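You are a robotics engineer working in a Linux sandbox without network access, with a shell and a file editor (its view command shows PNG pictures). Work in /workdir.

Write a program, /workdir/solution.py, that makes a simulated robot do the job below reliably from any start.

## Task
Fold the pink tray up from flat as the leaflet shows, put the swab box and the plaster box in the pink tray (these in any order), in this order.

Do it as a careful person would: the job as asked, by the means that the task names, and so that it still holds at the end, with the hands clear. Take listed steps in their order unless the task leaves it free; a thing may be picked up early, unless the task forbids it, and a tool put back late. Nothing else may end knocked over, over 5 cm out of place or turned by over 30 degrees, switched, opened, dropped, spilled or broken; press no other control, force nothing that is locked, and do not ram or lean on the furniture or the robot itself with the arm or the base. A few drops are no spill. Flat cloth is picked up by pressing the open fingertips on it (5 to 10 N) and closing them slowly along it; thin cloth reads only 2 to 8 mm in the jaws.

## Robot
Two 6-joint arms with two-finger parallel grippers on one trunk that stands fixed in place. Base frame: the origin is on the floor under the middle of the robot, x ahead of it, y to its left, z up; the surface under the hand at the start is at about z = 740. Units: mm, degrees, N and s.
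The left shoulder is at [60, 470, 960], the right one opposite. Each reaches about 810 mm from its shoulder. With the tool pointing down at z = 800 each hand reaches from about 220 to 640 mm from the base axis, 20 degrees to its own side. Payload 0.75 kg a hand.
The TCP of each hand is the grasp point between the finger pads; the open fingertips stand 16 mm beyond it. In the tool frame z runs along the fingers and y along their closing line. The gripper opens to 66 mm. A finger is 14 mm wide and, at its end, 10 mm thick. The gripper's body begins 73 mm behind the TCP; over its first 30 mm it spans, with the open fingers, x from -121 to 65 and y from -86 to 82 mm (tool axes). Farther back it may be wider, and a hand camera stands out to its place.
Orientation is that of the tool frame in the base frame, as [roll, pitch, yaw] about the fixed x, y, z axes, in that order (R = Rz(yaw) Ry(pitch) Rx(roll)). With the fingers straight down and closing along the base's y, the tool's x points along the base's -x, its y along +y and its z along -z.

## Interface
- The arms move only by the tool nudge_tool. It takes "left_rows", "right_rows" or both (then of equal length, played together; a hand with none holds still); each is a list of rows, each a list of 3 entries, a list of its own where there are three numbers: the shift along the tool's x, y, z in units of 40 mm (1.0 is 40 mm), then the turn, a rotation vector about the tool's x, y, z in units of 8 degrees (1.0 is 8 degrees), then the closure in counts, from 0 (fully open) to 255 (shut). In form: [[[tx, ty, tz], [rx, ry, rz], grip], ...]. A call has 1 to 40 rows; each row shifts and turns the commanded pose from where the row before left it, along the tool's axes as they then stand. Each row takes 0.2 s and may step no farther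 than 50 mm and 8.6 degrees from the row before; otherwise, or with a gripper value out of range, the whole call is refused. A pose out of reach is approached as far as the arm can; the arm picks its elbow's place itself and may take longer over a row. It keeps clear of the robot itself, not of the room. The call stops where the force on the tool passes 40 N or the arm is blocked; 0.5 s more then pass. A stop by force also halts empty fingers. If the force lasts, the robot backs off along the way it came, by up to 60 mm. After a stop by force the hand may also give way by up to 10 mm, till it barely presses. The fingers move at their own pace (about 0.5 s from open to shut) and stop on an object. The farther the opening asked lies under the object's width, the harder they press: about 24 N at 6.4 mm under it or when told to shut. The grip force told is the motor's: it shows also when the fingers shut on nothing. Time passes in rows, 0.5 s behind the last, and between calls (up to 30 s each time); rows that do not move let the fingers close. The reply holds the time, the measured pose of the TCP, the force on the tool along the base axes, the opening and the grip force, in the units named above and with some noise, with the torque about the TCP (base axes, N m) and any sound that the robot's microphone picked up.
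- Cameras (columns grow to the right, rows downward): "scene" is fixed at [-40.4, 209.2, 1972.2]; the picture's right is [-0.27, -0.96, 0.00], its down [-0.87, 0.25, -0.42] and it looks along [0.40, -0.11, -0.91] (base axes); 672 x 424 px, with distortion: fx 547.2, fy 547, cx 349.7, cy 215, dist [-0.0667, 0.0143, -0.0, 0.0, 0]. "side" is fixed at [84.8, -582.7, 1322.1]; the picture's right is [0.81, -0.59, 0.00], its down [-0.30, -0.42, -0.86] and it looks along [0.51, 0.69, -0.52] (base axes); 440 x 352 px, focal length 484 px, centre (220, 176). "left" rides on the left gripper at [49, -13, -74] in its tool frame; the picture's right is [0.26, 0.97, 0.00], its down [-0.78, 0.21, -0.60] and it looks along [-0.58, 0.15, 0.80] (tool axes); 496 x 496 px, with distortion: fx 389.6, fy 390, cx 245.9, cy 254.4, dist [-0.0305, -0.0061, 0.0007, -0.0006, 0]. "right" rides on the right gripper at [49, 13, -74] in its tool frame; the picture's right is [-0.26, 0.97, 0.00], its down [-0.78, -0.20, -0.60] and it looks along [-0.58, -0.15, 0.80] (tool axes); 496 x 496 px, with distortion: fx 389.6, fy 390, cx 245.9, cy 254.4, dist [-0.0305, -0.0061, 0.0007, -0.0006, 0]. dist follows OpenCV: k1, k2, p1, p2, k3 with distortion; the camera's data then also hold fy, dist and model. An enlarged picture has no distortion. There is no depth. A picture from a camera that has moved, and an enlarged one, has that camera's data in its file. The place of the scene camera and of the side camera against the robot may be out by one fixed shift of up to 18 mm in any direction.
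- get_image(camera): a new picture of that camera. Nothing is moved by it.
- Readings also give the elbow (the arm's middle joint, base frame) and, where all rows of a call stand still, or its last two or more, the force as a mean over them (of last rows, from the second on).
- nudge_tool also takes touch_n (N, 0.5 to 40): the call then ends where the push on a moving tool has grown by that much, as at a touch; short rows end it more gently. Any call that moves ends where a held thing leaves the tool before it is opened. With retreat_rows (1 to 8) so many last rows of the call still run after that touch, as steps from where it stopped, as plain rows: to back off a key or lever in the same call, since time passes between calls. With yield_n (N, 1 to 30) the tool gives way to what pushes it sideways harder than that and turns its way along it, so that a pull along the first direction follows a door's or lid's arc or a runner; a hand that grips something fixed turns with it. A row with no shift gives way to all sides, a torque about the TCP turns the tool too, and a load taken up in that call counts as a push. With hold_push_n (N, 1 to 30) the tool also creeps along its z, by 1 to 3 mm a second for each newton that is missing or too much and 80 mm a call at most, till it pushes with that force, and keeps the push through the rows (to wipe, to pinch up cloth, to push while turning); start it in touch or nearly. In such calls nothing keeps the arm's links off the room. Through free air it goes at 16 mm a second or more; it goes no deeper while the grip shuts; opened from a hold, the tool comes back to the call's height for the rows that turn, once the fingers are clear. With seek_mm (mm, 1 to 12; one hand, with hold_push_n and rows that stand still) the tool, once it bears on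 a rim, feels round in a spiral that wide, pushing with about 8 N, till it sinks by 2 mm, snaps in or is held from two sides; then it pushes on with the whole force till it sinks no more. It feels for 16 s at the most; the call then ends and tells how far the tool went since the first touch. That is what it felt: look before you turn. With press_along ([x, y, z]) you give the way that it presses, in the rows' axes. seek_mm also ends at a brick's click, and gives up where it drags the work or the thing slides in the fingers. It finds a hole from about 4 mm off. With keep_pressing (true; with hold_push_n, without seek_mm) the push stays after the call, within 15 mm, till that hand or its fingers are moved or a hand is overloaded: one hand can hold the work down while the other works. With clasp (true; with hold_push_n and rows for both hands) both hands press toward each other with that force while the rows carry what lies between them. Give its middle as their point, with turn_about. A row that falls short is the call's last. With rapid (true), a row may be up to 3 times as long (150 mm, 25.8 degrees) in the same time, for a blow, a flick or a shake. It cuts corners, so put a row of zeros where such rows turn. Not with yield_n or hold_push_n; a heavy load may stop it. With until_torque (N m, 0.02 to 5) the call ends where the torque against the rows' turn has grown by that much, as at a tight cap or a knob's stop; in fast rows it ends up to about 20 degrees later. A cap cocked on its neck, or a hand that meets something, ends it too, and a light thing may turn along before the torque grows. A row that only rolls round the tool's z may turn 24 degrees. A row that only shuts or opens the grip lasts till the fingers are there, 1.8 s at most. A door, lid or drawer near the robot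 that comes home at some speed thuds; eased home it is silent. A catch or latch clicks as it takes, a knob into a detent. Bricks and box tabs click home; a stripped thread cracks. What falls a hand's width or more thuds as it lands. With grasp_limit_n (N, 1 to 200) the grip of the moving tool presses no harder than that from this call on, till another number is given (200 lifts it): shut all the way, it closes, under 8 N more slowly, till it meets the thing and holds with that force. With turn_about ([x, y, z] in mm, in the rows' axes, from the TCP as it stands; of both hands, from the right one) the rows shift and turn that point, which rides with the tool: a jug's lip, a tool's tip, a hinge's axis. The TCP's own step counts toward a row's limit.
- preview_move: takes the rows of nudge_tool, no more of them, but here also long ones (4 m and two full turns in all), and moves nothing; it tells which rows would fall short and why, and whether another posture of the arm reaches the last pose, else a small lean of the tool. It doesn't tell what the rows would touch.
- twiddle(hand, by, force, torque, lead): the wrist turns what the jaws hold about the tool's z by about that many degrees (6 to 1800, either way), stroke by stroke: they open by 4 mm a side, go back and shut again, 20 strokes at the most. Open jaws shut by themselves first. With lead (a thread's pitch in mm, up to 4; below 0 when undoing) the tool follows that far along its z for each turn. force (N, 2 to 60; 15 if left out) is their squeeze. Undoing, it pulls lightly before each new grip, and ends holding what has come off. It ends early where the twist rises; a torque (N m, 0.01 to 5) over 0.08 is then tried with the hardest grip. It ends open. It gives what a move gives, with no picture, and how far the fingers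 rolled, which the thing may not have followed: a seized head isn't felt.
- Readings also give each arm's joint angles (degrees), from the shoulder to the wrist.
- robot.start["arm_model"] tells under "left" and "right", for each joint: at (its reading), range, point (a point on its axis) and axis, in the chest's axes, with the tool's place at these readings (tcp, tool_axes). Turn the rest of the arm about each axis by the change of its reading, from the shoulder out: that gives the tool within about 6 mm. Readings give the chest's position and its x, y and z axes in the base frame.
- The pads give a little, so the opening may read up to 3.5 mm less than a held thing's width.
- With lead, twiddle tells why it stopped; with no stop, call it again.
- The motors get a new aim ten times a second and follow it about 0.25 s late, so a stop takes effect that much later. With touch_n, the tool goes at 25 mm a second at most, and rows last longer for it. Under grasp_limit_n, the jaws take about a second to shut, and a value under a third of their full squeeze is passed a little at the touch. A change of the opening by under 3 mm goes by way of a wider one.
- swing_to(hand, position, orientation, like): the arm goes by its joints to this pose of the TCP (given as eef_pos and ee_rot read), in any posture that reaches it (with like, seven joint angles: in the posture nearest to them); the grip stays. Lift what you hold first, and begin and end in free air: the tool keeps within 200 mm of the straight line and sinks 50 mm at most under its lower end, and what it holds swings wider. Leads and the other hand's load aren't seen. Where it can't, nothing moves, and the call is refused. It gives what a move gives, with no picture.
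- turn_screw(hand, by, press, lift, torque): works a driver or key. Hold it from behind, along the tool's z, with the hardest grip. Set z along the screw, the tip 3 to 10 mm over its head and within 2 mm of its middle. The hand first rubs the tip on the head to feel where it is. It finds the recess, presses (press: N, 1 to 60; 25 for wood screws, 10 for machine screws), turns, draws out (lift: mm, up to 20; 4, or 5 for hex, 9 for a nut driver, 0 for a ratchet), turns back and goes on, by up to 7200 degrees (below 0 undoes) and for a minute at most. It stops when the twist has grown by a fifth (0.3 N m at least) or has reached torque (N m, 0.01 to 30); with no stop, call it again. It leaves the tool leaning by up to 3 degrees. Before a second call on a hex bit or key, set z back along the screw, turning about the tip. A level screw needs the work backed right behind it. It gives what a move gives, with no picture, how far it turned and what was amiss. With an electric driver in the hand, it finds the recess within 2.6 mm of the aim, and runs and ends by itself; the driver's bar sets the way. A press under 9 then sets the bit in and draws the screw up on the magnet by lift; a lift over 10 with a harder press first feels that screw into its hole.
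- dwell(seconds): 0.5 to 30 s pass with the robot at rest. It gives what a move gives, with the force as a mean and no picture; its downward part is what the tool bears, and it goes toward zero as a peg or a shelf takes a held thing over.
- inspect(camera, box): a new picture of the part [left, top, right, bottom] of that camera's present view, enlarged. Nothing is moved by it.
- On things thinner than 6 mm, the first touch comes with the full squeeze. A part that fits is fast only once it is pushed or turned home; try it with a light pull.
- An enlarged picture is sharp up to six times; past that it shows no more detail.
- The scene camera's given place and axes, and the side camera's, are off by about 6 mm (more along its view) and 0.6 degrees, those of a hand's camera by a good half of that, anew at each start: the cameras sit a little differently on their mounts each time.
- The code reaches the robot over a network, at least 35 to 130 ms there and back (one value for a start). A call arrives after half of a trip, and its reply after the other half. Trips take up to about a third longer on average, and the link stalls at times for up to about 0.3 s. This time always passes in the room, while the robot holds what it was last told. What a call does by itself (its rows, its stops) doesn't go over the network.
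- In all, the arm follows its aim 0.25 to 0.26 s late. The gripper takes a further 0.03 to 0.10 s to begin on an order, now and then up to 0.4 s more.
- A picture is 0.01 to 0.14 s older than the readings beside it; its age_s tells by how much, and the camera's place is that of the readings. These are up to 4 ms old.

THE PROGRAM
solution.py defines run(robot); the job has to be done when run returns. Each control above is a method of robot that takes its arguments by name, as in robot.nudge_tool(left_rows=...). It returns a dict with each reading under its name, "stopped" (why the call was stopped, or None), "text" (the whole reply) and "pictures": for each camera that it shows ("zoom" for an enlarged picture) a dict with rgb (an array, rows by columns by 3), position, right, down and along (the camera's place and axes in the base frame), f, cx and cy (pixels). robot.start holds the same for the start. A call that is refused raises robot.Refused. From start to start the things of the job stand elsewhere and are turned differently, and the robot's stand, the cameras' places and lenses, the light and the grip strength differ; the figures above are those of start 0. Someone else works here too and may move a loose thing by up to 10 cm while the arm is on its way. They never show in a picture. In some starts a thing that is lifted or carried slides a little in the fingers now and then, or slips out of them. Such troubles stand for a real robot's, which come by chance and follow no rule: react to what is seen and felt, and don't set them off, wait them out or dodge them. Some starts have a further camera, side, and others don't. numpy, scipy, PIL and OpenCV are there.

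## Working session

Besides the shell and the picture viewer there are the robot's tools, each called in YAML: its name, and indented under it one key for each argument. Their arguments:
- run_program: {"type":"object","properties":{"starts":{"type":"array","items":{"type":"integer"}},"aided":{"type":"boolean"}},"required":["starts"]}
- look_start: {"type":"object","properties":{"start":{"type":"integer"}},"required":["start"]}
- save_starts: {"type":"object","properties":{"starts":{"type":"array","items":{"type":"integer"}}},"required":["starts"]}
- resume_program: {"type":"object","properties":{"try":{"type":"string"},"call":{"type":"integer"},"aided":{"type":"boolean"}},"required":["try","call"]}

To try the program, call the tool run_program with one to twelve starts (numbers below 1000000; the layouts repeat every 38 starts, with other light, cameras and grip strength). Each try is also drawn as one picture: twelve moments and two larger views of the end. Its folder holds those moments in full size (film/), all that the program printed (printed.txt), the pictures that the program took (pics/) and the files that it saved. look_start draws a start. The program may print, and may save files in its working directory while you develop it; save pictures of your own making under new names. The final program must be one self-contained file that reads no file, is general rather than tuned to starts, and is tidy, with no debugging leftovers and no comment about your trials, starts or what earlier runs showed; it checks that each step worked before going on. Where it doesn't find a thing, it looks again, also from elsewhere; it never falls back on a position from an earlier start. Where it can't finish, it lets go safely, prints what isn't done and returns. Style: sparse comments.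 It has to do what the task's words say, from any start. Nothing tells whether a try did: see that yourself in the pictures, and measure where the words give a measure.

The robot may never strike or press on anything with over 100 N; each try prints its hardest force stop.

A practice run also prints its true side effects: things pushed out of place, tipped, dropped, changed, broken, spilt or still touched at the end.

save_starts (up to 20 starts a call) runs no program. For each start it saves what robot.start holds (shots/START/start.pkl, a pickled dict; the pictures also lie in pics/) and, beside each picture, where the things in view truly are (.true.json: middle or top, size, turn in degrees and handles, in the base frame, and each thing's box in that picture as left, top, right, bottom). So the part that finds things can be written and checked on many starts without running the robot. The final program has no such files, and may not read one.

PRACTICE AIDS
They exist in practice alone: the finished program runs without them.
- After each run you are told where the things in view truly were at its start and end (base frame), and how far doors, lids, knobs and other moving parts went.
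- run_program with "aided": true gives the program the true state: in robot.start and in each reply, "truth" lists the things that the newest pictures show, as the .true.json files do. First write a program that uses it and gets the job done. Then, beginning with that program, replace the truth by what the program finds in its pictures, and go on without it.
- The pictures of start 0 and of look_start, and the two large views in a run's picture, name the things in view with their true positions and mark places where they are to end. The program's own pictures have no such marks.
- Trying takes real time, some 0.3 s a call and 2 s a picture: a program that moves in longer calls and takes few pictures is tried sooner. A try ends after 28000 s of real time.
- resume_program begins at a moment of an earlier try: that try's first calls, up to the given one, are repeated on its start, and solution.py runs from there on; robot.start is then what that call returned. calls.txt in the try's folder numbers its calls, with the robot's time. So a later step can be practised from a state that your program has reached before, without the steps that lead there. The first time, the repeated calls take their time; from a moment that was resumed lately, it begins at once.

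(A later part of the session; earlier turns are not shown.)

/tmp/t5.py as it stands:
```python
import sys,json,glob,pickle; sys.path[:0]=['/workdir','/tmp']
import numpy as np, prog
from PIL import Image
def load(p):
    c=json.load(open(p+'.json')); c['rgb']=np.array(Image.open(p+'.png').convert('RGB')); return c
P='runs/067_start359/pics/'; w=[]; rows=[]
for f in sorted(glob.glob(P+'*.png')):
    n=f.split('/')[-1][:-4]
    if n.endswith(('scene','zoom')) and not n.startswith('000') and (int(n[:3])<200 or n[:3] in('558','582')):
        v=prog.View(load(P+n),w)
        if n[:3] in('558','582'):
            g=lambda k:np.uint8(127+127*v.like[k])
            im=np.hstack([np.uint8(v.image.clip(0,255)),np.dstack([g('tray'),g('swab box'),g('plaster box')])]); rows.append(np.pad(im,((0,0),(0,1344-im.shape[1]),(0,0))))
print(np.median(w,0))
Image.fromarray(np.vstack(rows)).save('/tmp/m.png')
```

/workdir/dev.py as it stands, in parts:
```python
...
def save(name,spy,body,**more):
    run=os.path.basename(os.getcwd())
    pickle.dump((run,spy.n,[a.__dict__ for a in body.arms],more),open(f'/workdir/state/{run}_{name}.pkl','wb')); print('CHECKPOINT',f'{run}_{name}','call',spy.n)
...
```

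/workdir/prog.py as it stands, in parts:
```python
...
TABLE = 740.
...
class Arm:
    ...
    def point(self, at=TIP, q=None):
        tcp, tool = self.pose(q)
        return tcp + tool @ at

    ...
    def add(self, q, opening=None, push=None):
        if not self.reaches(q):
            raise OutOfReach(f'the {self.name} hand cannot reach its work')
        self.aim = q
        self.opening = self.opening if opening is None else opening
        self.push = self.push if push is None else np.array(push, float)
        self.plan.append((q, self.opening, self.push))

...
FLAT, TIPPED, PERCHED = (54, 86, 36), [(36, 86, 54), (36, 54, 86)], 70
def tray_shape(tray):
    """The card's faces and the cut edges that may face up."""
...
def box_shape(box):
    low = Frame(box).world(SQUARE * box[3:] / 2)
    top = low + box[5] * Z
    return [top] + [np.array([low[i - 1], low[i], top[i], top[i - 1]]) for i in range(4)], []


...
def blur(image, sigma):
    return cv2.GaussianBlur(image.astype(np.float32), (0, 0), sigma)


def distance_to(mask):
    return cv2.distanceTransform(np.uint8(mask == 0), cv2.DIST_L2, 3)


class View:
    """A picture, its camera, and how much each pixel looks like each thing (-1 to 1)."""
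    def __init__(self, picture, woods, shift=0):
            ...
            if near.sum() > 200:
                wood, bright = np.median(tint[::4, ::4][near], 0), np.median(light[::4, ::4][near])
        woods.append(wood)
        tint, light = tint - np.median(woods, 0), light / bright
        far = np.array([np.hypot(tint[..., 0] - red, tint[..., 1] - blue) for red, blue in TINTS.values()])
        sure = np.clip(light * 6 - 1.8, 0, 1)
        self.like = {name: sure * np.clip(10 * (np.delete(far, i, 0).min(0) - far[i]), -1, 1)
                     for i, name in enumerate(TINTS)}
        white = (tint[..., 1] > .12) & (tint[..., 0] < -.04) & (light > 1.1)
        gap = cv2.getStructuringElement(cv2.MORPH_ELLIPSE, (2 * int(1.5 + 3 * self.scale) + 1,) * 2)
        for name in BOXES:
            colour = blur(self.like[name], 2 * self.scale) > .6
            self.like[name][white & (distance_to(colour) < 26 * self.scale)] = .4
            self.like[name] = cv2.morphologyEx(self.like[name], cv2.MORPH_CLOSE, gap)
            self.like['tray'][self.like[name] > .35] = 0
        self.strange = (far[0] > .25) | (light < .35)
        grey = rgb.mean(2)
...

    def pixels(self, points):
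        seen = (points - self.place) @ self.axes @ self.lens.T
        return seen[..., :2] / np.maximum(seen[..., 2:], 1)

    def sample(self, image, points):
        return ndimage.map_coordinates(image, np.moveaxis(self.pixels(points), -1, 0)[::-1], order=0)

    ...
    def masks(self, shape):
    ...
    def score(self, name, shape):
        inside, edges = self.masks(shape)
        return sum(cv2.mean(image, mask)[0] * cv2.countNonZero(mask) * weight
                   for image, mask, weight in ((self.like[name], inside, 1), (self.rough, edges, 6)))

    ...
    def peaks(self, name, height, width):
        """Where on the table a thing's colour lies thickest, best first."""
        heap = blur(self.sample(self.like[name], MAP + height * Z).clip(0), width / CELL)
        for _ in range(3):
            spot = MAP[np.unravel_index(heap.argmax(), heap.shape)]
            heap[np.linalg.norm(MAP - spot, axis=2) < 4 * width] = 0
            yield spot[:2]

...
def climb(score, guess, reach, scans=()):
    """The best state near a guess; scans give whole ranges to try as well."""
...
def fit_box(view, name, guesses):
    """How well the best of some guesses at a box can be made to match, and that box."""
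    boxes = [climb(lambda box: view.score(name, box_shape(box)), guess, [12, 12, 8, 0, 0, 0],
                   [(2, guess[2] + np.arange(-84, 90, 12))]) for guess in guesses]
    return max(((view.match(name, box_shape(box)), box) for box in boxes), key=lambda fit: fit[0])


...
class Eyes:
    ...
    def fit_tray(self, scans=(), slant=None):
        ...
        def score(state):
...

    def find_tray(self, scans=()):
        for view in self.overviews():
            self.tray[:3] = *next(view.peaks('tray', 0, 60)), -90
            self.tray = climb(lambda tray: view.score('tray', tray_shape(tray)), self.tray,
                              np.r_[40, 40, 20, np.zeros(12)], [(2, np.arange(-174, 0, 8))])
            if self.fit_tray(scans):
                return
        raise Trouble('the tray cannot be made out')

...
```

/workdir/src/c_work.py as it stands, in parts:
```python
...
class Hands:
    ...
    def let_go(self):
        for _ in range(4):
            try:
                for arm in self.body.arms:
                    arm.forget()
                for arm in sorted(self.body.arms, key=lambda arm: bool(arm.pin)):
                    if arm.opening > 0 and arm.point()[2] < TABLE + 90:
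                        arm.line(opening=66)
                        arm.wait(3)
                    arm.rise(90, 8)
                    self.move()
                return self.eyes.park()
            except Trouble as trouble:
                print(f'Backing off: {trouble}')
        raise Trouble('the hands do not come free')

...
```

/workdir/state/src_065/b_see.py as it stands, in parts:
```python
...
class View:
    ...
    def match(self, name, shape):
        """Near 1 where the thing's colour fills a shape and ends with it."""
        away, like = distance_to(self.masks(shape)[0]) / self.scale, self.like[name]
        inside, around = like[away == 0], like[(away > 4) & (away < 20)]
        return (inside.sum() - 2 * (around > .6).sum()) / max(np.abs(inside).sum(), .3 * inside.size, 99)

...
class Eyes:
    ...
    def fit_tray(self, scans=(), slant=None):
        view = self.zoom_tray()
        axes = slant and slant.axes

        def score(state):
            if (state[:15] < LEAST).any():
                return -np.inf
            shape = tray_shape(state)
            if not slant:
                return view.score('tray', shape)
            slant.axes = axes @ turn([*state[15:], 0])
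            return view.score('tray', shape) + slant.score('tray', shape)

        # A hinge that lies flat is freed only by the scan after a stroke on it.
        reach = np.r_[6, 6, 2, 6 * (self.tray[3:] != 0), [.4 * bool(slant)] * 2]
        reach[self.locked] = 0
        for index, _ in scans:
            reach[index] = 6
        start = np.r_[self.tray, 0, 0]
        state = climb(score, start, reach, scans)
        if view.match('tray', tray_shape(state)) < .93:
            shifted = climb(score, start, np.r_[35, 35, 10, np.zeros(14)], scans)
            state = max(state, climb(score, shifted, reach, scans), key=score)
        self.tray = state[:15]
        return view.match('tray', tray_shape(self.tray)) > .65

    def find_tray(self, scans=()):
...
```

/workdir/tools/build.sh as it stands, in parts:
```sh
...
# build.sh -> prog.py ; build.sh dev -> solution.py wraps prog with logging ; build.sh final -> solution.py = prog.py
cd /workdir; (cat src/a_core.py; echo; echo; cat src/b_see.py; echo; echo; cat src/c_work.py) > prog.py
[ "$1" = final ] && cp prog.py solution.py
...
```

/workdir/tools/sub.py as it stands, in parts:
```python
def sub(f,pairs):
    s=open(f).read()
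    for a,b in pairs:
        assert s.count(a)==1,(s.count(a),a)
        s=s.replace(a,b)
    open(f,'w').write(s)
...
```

View /tmp/m.png

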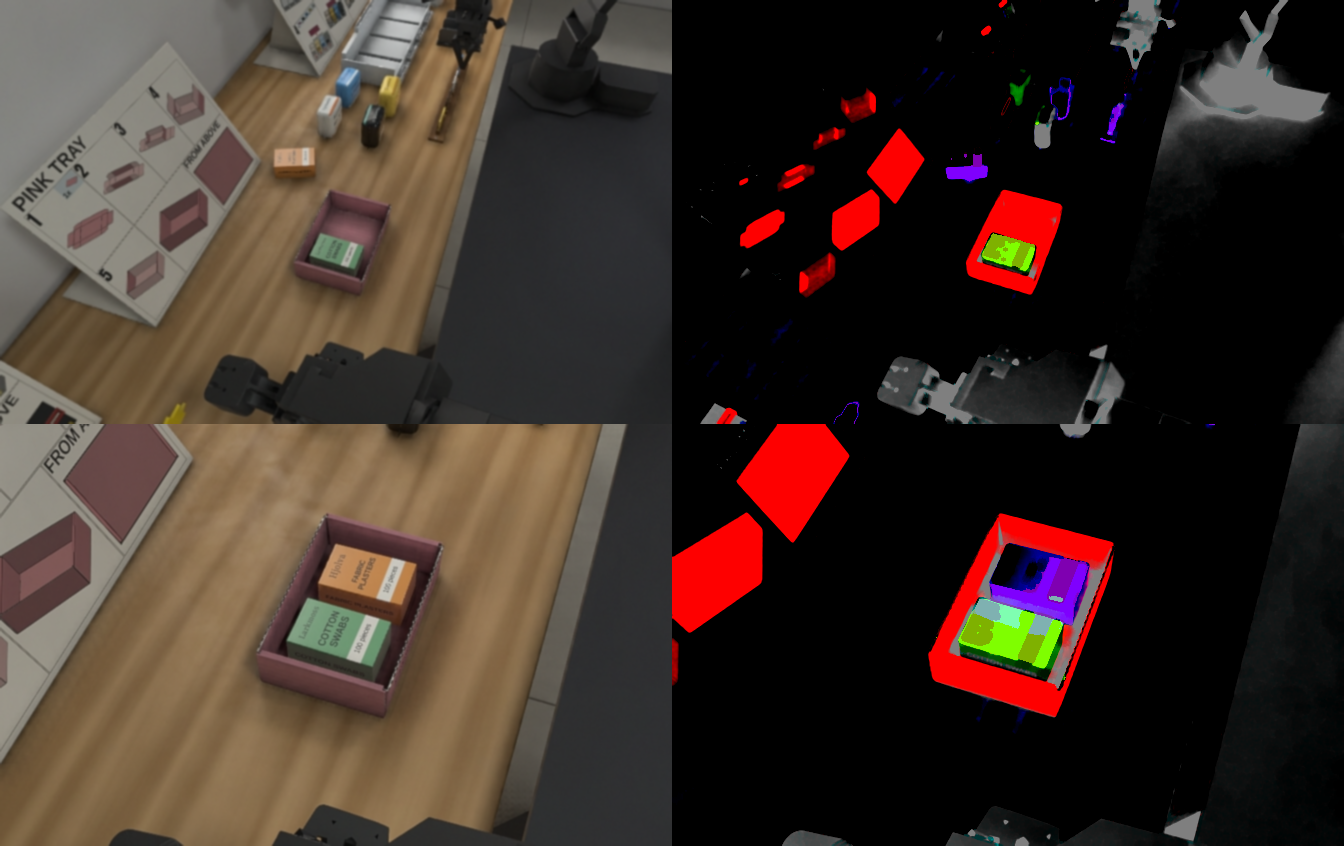

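```bash
cd /workdir; cat > /tmp/t6.py <<'EOF'
import sys,json,glob,pickle,re; sys.path[:0]=['/workdir','/tmp']
import numpy as np, prog, cv2
from prog import *
from PIL import Image
def load(p):
    c=json.load(open(p+'.json')); c['rgb']=np.array(Image.open(p+'.png').convert('RGB')); return c
# collect zoom pictures of the plaster box (one early, one late per start)
out=[]; seen=set()
for d in sorted(glob.glob('runs/06[2-7]_start*'),reverse=True):
    n=d.split('start')[1]
    if n in seen: continue
    seen.add(n); fs=sorted(f[:-4] for f in glob.glob(d+'/pics/*.png') if f.endswith(('scene.png','zoom.png')) and '/000_' not in f)
    sc=[i for i,f in enumerate(fs) if f.endswith('scene')]
    w=[]; View(load(fs[0]),w); View(load(fs[1]),w)
    for i in (sc[1],sc[len(sc)//2]):
        v=View(load(fs[i]),list(w)); m,b=fit_box(v,'plaster box',[np.r_[s,0,FLAT] for s in v.peaks('plaster box',30,18)])
        if n=='359' and i!=sc[1]: m,b=fit_box(v,'plaster box',[np.r_[570,-138,-69,FLAT]])
        out.append((fs[i],w,m,b))
pickle.dump(out,open('/tmp/pl.pkl','wb')); print(len(out),[(f[5:20],round(m,2)) for f,w,m,b in out if m<.85])
EOF
time python /tmp/t6.py; cat > /tmp/t7.py <<'EOF'
import sys,json,glob,pickle,re; sys.path[:0]=['/workdir','/tmp']
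from prog import *
from PIL import Image
def load(p):
    c=json.load(open(p+'.json')); c['rgb']=np.array(Image.open(p+'.png').convert('RGB')); return c
R=[]
for f,w,m,b in pickle.load(open('/tmp/pl.pkl','rb')):
    v=View(load(f),list(w)); t=np.log(v.image[...,::2]/v.image[...,1:2])-np.median(w,0); L=v.image.mean(2)
    woody=(np.linalg.norm(t,axis=2)<.16)&(L>35); s=60*v.scale
    den=blur(woody,s)+.02; loc=blur(t*woody[...,None],s)/den[...,None]; ll=np.log(L)-blur(np.log(L)*woody,s)/(den-.02+1e-6)
    tl=t-loc; hue=tl@[.92,.39]; sat=tl@[.39,-.92]
    top=v.masks(([box_shape(b)[0][0]],[]))[0]; top=cv2.erode(top,np.ones((3,3)))>0; top&=(sat>-.12)&(ll>-.1)
    table=v.masks(([np.array([[330,-260,740],[330,260,740],[640,260,740],[640,-260,740.]])],[]))[0]>0
    wd=table&(distance_to(~woody)>3)&(distance_to(v.masks(box_shape(b))[0])>4)
    if top.sum()<20: continue
    R.append((np.percentile(sat[top],30),f[5:18],m,*np.percentile(hue[top],[10,50]),np.median(ll[top]),*np.percentile(hue[wd],[90,99]),np.percentile(sat[wd],99),np.percentile(ll[wd],99)))
for r in sorted(R)[:12]: print(r[1],'m%.2f'%r[2],'sat30 %.2f'%r[0],'hue %.3f %.3f light %.2f | wood hue %.3f %.3f sat %.2f light %.2f'%r[3:])
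A=np.array([r[3:] for r in R]); print(np.percentile(A,[0,10,50,90,100],axis=0).round(3))
EOF
python /tmp/t7.py
```

```text
108 [('067_start360/pi', np.float64(0.85)), ('067_start360/pi', np.float64(0.77)), ('067_start359/pi', np.float64(-0.16)), ('067_start359/pi', np.float64(-0.05)), ('066_start308/pi', np.float64(0.17)), ('066_start308/pi', np.float64(0.38)), ('066_start144/pi', np.float64(0.04)), ('063_start196/pi', np.float64(0.71))]
067_start359/ m-0.05 sat30 -0.10 hue 0.032 0.042 light 0.44 | wood hue 0.010 0.020 sat 0.08 light 0.17
067_start359/ m-0.16 sat30 -0.09 hue 0.034 0.043 light 0.43 | wood hue 0.011 0.024 sat 0.07 light 0.17
066_start308/ m0.17 sat30 0.10 hue 0.030 0.051 light 0.15 | wood hue 0.011 0.024 sat 0.06 light 0.17
066_start308/ m0.38 sat30 0.11 hue 0.037 0.053 light 0.15 | wood hue 0.010 0.020 sat 0.06 light 0.17
066_start144/ m0.04 sat30 0.11 hue 0.047 0.058 light 0.20 | wood hue 0.011 0.022 sat 0.06 light 0.17
063_start196/ m0.71 sat30 0.13 hue 0.058 0.071 light 0.24 | wood hue 0.009 0.017 sat 0.06 light 0.16
067_start360/ m0.85 sat30 0.13 hue 0.060 0.074 light 0.17 | wood hue 0.008 0.017 sat 0.06 light 0.16
063_start196/ m0.86 sat30 0.13 hue 0.056 0.069 light 0.22 | wood hue 0.008 0.017 sat 0.06 light 0.17
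063_start19/p m0.99 sat30 0.13 hue 0.069 0.083 light 0.20 | wood hue 0.012 0.021 sat 0.07 light 0.30
062_start29/p m0.94 sat30 0.13 hue 0.062 0.072 light 0.32 | wood hue 0.010 0.019 sat 0.06 light 0.14
067_start360/ m0.77 sat30 0.13 hue 0.064 0.074 light 0.16 | wood hue 0.008 0.015 sat 0.06 light 0.15
063_start19/p m0.99 sat30 0.14 hue 0.065 0.078 light 0.20 | wood hue 0.013 0.022 sat 0.07 light 0.26
[[0.026 0.034 0.116 0.007 0.014 0.051 0.141]
 [0.041 0.052 0.156 0.008 0.017 0.058 0.149]
 [0.057 0.069 0.213 0.01  0.019 0.064 0.17 ]
 [0.065 0.077 0.278 0.012 0.024 0.071 0.228]
 [0.08  0.094 0.441 0.014 0.064 0.091 0.332]]
real	1m22.820s
user	1m20.953s
sys	0m1.794s
```

```bash
cd /workdir; cp prog.py /tmp/prog_old.py; cat > /tmp/e4.py <<'EOF'
import sys; sys.path.insert(0,'tools')
from sub import *
sub('src/b_see.py',[
("""        white = (tint[..., 1] > .12)""","""        self.see_through_sheen(tint, light, far[0] < .16)
        white = (tint[..., 1] > .12)"""),
("""    def pixels(self, points):""","""    def see_through_sheen(self, tint, light, woody):
        \"\"\"Sheen pales the plaster box to the tint of wood, yet it stays redder and lighter than the wood near by.\"\"\"
        looks, like = np.dstack([tint @ [.92, .39], np.log(light), woody]), self.like['plaster box']
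        around = cv2.blur(looks * woody[..., None], (int(200 * self.scale) + 1,) * 2)
        pale = woody & (looks - around / (around[..., 2:] + 1e-6) > [.027, .08, -1]).all(2)
        near = distance_to(blur(like, 2 * self.scale) > .6) < 55 * self.scale
        like[pale & near & (blur(pale | (like > 0), 2.5 * self.scale) > .6)] = .8

    def pixels(self, points):"""),
("""            self.tray[:3] = *next(view.peaks('tray', 0, 60)), -90
            self.tray = climb(lambda tray: view.score('tray', tray_shape(tray)), self.tray,
                              np.r_[40, 40, 20, np.zeros(12)], [(2, np.arange(-174, 0, 8))])
            if self.fit_tray(scans):
                return
""","""            for spot in view.peaks('tray', 0, 45):
                self.tray = climb(lambda tray: view.score('tray', tray_shape(tray)), np.r_[spot, -90, hinges],
                                  np.r_[40, 40, 20, np.zeros(12)], [(2, np.arange(-174, 0, 8))])
                if self.fit_tray(scans):
                    return
"""),
("""    def find_tray(self, scans=()):
""","""    def find_tray(self, scans=()):
        hinges = self.tray[3:].copy()
"""),
])
sub('src/c_work.py',[("if arm.opening > 0 and arm.point()[2] < TABLE + 90:","if (arm.opening > 0 or arm.width > 2.5) and arm.point()[2] < TABLE + 90:")])
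EOF
python /tmp/e4.py; tools/build.sh; cat > /tmp/t8.py <<'EOF'
import sys,json,glob,pickle,re; sys.path[:0]=['/workdir','/tmp']
import numpy as np, prog, prog_old
from PIL import Image
def load(p):
    c=json.load(open(p+'.json')); c['rgb']=np.array(Image.open(p+'.png').convert('RGB')); return c
R=[]
for f,w,m,b in pickle.load(open('/tmp/pl.pkl','rb')):
    c=load(f); v=prog.View(c,list(w)); o=prog_old.View(c,list(w))
    m2,b2=prog.fit_box(v,'plaster box',[b]); m1,b1=prog_old.fit_box(o,'plaster box',[b])
    R.append((m2-m1,f[5:18],m1,m2,(b2-b1)[:3].round(0),int(((v.like['plaster box']>.3)&(o.like['plaster box']<=.3)).sum())))
R.sort(key=lambda r:r[0])
for r in R[:5]+R[-9:]: print(r[1],'%.2f -> %.2f'%r[2:4],*r[4:])
print(np.percentile([r[3] for r in R],[0,5,50]),np.percentile([r[5] for r in R],[50,90,100]))
EOF
python /tmp/t8.py; python /tmp/t5.py
```

```text
067_start356/ 0.98 -> 0.97 [0. 0. 3.] 36
063_start157/ 0.98 -> 0.97 [ 0.  0. -1.] 51
064_start184/ 0.97 -> 0.97 [0. 0. 0.] 0
064_start184/ 0.98 -> 0.98 [0. 0. 0.] 2
063_start16/p 0.99 -> 0.99 [0. 0. 0.] 0
063_start196/ 0.86 -> 0.92 [-1.  2.  2.] 138
066_start144/ 0.85 -> 0.94 [ 0. -1.  0.] 146
067_start360/ 0.77 -> 0.92 [ 0. -1. -2.] 136
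063_start196/ 0.72 -> 0.93 [2. 0. 0.] 292
066_start308/ 0.41 -> 0.93 [ 2. -5.  6.] 401
067_start359/ -0.05 -> 0.58 [ 1. -8. -5.] 445
067_start359/ -0.12 -> 0.56 [  4. -15.  -9.] 480
066_start308/ 0.17 -> 0.87 [ -2. -12.  34.] 430
066_start144/ 0.04 -> 0.82 [  6. -11.  -4.] 587
[0.56428661 0.91226192 0.96930324] [ 28.  194.2 587. ]
[ 0.21808255 -0.36165863]
```

View /tmp/m.png

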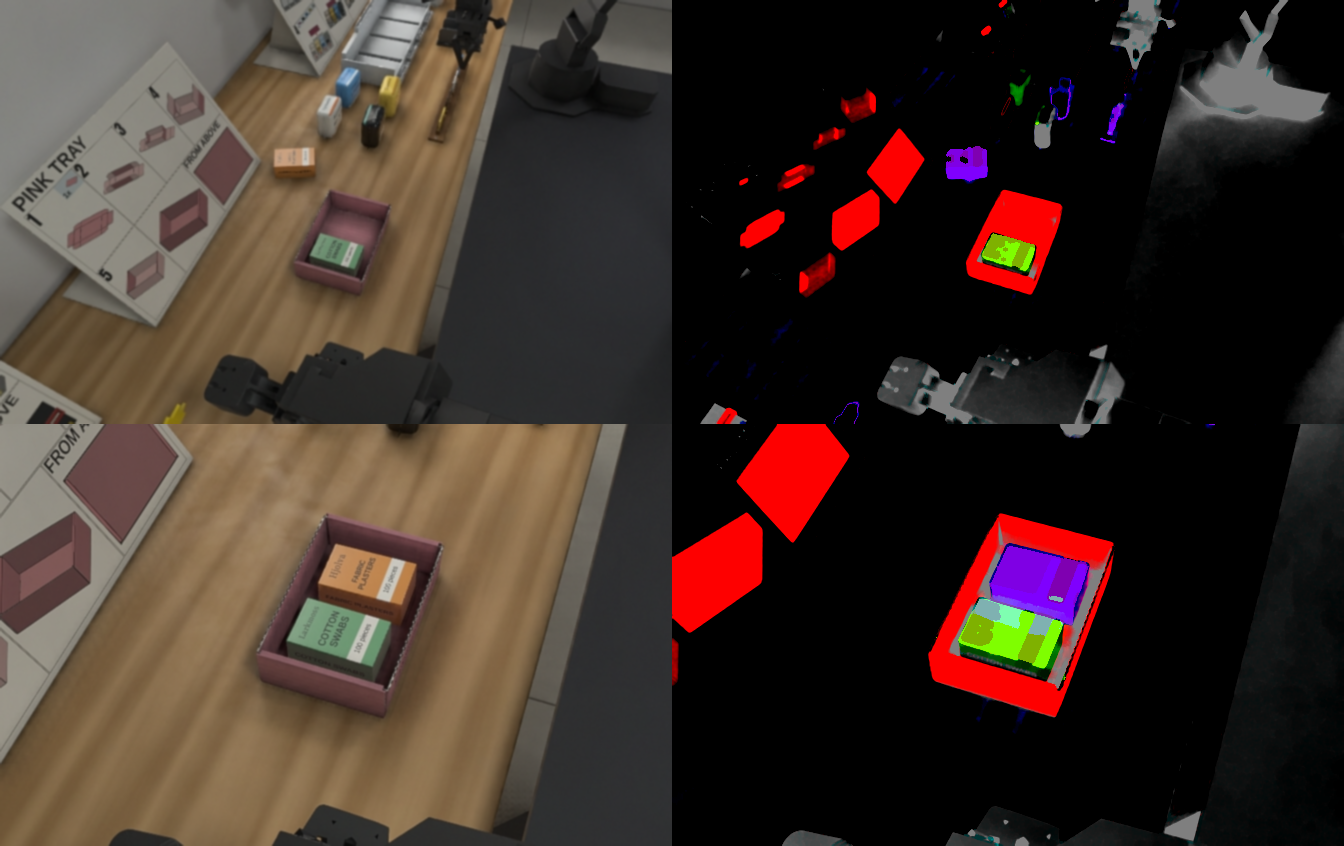

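```bash
cd /workdir; cat > /tmp/t9.py <<'EOF'
import sys,json,glob,pickle,re,random; sys.path[:0]=['/workdir','/tmp']
import numpy as np, prog, prog_old, cv2
from PIL import Image
def load(p):
    c=json.load(open(p+'.json')); c['rgb']=np.array(Image.open(p+'.png').convert('RGB')); return c
R=[]; random.seed(1)
for d in sorted(glob.glob('runs/06[67]_start*'))+['runs/063_start115','runs/063_start128','runs/062_start8']:
    best=None
    for cam,k in('left',5),('right',5),('zoom',8):
        fs=sorted(f[:-4] for f in glob.glob(d+f'/pics/*_{cam}.png')); w=[]
        for f in fs[1:4]: prog_old.View(load(f),w)
        for f in random.sample(fs[4:-3],k-3)+fs[-3:]:
            c=load(f); v=prog.View(c,list(w)); o=prog_old.View(c,list(w)); add=(v.like['plaster box']>.3)&(o.like['plaster box']<=.3)
            a=add.sum()/v.scale**2
            if best is None or a>best[0]:
                im=np.uint8(v.image.clip(0,255)); im[add]=(0,0,255); best=(a,f,cv2.resize(im,(300,260),interpolation=cv2.INTER_AREA))
    R.append(best)
R.sort(key=lambda r:-r[0]); print([(int(a),f[5:].replace('/pics','')) for a,f,_ in R[:8]])
Image.fromarray(np.vstack([np.hstack([r[2] for r in R[i:i+4]]) for i in(0,4)])).save('/tmp/m.png')
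EOF
python /tmp/t9.py; for d in runs/06[67]_start*; do grep "see \[" $d/log.txt | tail -1 | grep -oP 'm-?\d\.\d\d'; done | sort | tr '\n' ' '; cat tools/walllift.py
```

```text
[(2906, '066_start341/449_left'), (2809, '067_start356/398_left'), (2410, '067_start361/070_right'), (2320, '066_start144/106_zoom'), (2213, '067_start359/570_zoom'), (2152, '066_start310/418_left'), (2116, '066_start313/369_right'), (1737, '067_start352/347_left')]
m-0.09 m0.37 m0.68 m0.70 m0.72 m0.73 m0.74 m0.74 m0.75 m0.75 m0.77 m0.80 m0.80 m0.80 m0.81 m0.81 m0.81 m0.82 m0.83 m0.83 m0.84 m0.84 m0.85 m0.89 """walllift.py END RUNS : first tries only"""
import sys,glob,re,numpy as np
rows=[]; end=int(sys.argv[1])
for run in sys.argv[2:]:
  for d in sorted(glob.glob(f'/workdir/runs/{run}_start*')):
    C=[l for l in open(d+'/calls.log')]; k=0
    for l in open(d+'/log.txt'):
        m=re.match(r'(\d+)-(\d+) t\d+ lift_wall (\w+) (-?1) (\d+)',l)
        if not m or int(m[4])!=end: continue
        k+=1
        a,b=int(m[1]),int(m[2]); h=m[3][0]
        L=[c for c in C if a<int(c.split()[0])<=b and re.search(r'lift_edge:\d+ ',c)]
        if len(L)<4 or k>1: continue
        def get(c):
            v=re.search(h+r'\[([^]]*)\] e\[([^]]*)\] F\[([^]]*)\]',c); p,e,F=(np.array(x.split(),float) for x in v.groups())
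            A=np.array(re.findall(r'\[([^]]*)\]',c.split('|')[1])[1].split(),float); return p,e,F,A
        try: G=[get(c) for c in L[1:]]
        except: continue
        i=np.ptp([g[3][:2] for g in G],axis=0).argmax()
        rows.append((G[-1][3][i]>40,end*G[1][1][1],d.split('/')[-1].replace('_start','/'),h,m[5],f'land z{G[0][0][2]:.0f} |',*[f"z{p[2]:.0f} e{end*e[1]:+.0f},{e[2]:+.0f} F{-end*F[1]:.0f},{F[2]:.0f} {A[i]:.0f} |".replace('-0','0') for p,e,F,A in G[1:-1]],f'{G[-1][3][i]:.0f}'))
for r in sorted(rows): print(*r[2:])
```

View /tmp/m.png

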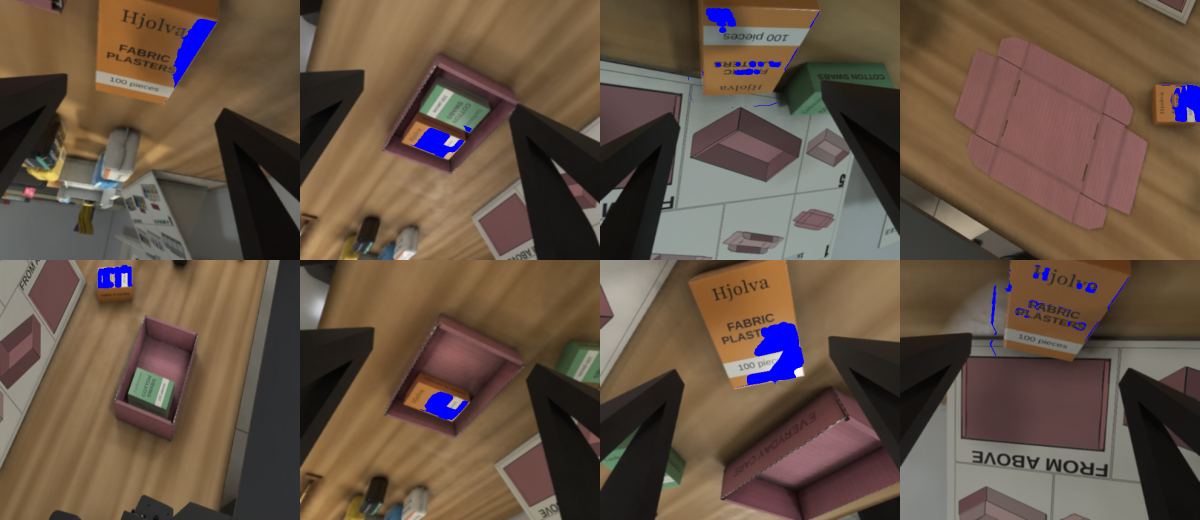

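```bash
cd /workdir; cat > /tmp/e5.py <<'EOF'
import sys; sys.path.insert(0,'tools')
from sub import *
sub('src/b_see.py',[("""        self.tray = state[:15]
        return view.match('tray', tray_shape(self.tray)) > .65
""","""        self.tray, folded = state[:15], state[3:15].min() > 60
        return view.match('tray', tray_shape(self.tray)) > (.45 if folded else .65)
""")])
EOF
python /tmp/e5.py; tools/build.sh dev; sed -i 's/if len(L)<4 or k>1: continue/if len(L)<4: continue/; s/h,m\[5\],f/h,"#%d"%k,m[5],f/' tools/walllift.py; python tools/walllift.py 1 066 067 | cut -c1-75; echo;  python tools/walllift.py -1 066 067 | cut -c1-75
```

```text
066/144 l #2 6 land z3 | z3 e+0,+0 F9,-2 0 | 22
067/357 r #4 8 land z3 | z3 e0,+0 F12,-1 0 | 24
066/308 l #1 4 land z5 | z5 e+2,+0 F8,-3 0 | 17
066/313 r #2 6 land z5 | z5 e+2,+0 F8,-2 0 | 22
067/358 r #1 4 land z5 | z5 e+3,+0 F10,-2 0 | 27
067/360 l #1 4 land z4 | z5 e+3,+0 F8,-2 0 | 24
067/359 l #1 4 land z3 | z3 e+4,0 F10,-3 0 | 2
066/145 l #1 4 land z4 | z4 e-1,0 F5,1 0 | 69
066/341 l #1 4 land z4 | z4 e+0,+0 F8,-1 0 | 70
066/309 r #1 4 land z4 | z4 e+1,0 F8,-2 0 | 72
066/340 l #1 4 land z3 | z3 e+1,+0 F9,-2 1 | 67
067/273 r #1 4 land z5 | z4 e+1,0 F6,0 1 | 71
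067/357 r #2 6 land z3 | z3 e+1,0 F9,-1 86 | 86
066/310 r #1 4 land z5 | z5 e+2,+0 F10,-2 0 | 69
066/315 l #1 4 land z5 | z5 e+2,+0 F9,-2 0 | 69
066/326 l #1 4 land z4 | z4 e+2,+0 F7,1 87 | 87
066/326 l #2 6 land z4 | z4 e+2,+0 F14,0 0 | 67
067/274 r #2 6 land z5 | z5 e+2,0 F8,-2 86 | 86
067/274 r #3 3 land z5 | z5 e+2,0 F11,-1 0 | 64
067/354 l #1 4 land z3 | z4 e+2,+0 F8,-3 0 | 69
067/356 r #1 4 land z5 | z5 e+2,+0 F10,-2 0 | 63
067/357 r #1 4 land z3 | z3 e+2,0 F9,-3 87 | 87
067/359 l #2 6 land z3 | z3 e+2,+0 F9,-4 86 | 85
066/305 r #1 4 land z4 | z4 e+3,+0 F11,-2 0 | 64
066/313 r #1 4 land z4 | z4 e+3,+0 F9,-3 87 | 87
067/268 r #1 4 land z5 | z5 e+3,+0 F8,-3 0 | 66
067/361 l #1 4 land z2 | z3 e+3,+1 F10,-2 0 | 63
066/144 l #1 4 land z3 | z3 e+4,+0 F9,-4 86 | 86
066/23 l #1 4 land z4 | z4 e+4,+0 F8,-1 0 | 70
067/274 r #1 4 land z5 | z5 e+4,+0 F12,-3 86 | 86
067/352 l #1 4 land z3 | z4 e+4,+0 F7,-3 0 | 68
067/355 l #1 4 land z3 | z3 e+4,+0 F9,-3 0 | 68
067/359 l #3 3 land z3 | z3 e+4,+0 F9,-2 3 | 62
066/308 l #2 6 land z5 | z6 e+6,+4 F9,-4 17 | 67

066/326 l #1 12 land z3 | z4 e-3,+1 F12,0 1 | 15
066/315 l #1 12 land z3 | z5 e-2,+2 F9,1 2 | 21
066/340 l #1 12 land z4 | z6 e-2,+2 F14,0 2 | 10
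066/23 l #1 12 land z3 | z4 e-1,+1 F14,-1 1 | 24
066/309 r #1 12 land z3 | z4 e-1,+1 F15,-1 1 | 15
067/354 l #1 12 land z3 | z5 e-1,+2 F14,-2 2 | 14
067/357 r #1 12 land z3 | z4 e-1,+0 F13,0 1 | 17
066/305 r #1 12 land z4 | z5 e+0,+2 F14,0 2 | 26
066/310 r #1 12 land z4 | z5 e+0,+1 F14,-1 2 | 16
067/268 r #1 12 land z3 | z3 e+0,+1 F15,0 0 | 13
067/274 r #1 12 land z3 | z3 e0,0 F15,-2 0 | 10
067/355 l #1 12 land z4 | z6 e+0,+2 F14,0 3 | 19
067/356 r #1 12 land z3 | z3 e+0,0 F15,-1 0 | 16
067/361 l #1 12 land z4 | z5 e0,+1 F16,-1 1 | 19
066/145 l #1 12 land z2 | z2 e+1,0 F14,-3 0 | 21
066/341 l #1 12 land z3 | z4 e+1,+1 F15,-1 1 | 18
067/358 r #1 12 land z4 | z5 e+1,+1 F15,0 1 | 13
066/326 l #2 10 land z3 | z3 e-2,+1 F12,-8 15 | 62
066/340 l #2 10 land z3 | z4 e-2,+0 F12,-4 11 | 67
066/310 r #2 10 land z4 | z4 e-1,+0 F12,-5 16 | 68
066/144 l #1 12 land z4 | z4 e+0,+1 F14,0 1 | 63
066/313 r #1 12 land z2 | z3 e0,+1 F14,-3 1 | 66
067/268 r #2 10 land z3 | z3 e0,+0 F11,-4 13 | 67
067/274 r #2 10 land z3 | z3 e0,+0 F12,-6 10 | 69
067/352 l #1 12 land z2 | z3 e0,+0 F14,-2 0 | 65
067/354 l #2 10 land z3 | z3 e0,0 F12,-3 14 | 68
067/355 l #2 10 land z4 | z4 e+0,+2 F17,-14 19 | 70
067/356 r #2 10 land z3 | z3 e+0,+3 F16,-13 16 | 65
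067/358 r #2 10 land z4 | z4 e+0,+0 F13,-6 13 | 69
067/359 l #1 12 land z4 | z4 e0,+1 F13,0 1 | 59
066/308 l #1 12 land z3 | z3 e+1,+0 F15,-2 0 | 61
066/341 l #2 10 land z3 | z3 e+1,+2 F16,-14 17 | 68
067/273 r #1 12 land z3 | z3 e+1,+0 F14,-1 0 | 61
067/360 l #1 12 land z3 | z2 e+1,0 F14,-1 0 | 64
067/361 l #2 10 land z3 | z3 e+1,+2 F14,-10 19 | 69
066/309 r #2 10 land z3 | z3 e+4,+3 F17,-18 15 | 65
```

```bash
cd /workdir; cp -r src state/src_068; (timeout 250 python tools/sim.py 5 | tail -2)
```

```text
5 | bench [391 -36 -90] right shift [1 -0 -4] | pack: a move was cut short (stopped in row 1 (left hand): the force on the tool passed its limit at 40 N) | END calls 472 t1161 real 96 cpu 99 clicks 4 | slides 1 drags 1 | tray 9 pack
```

```bash
cd /workdir && ls && cat tools/build.sh && wc src/*.py
```

```text
__pycache__
cal.py
core.py
dev.py
full_aided.py
job.py
lib0.py
mot.py
pics
prog.py
runs
see.py
shots
solution.py
spy.py
src
start0
state
tools
view
vis0.py
#!/bin/bash
# build.sh -> prog.py ; build.sh dev -> solution.py wraps prog with logging ; build.sh final -> solution.py = prog.py
cd /workdir; (cat src/a_core.py; echo; echo; cat src/b_see.py; echo; echo; cat src/c_work.py) > prog.py
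[ "$1" = final ] && cp prog.py solution.py
[ "$1" = dev ] && (cat prog.py; echo; echo "import sys; sys.path.insert(0,'/workdir'); import spy; run=spy.wrap(globals())") > solution.py
true
  303  1604 12804 src/a_core.py
  489  2956 24217 src/b_see.py
  689  3901 33226 src/c_work.py
 1481  8461 70247 total
```

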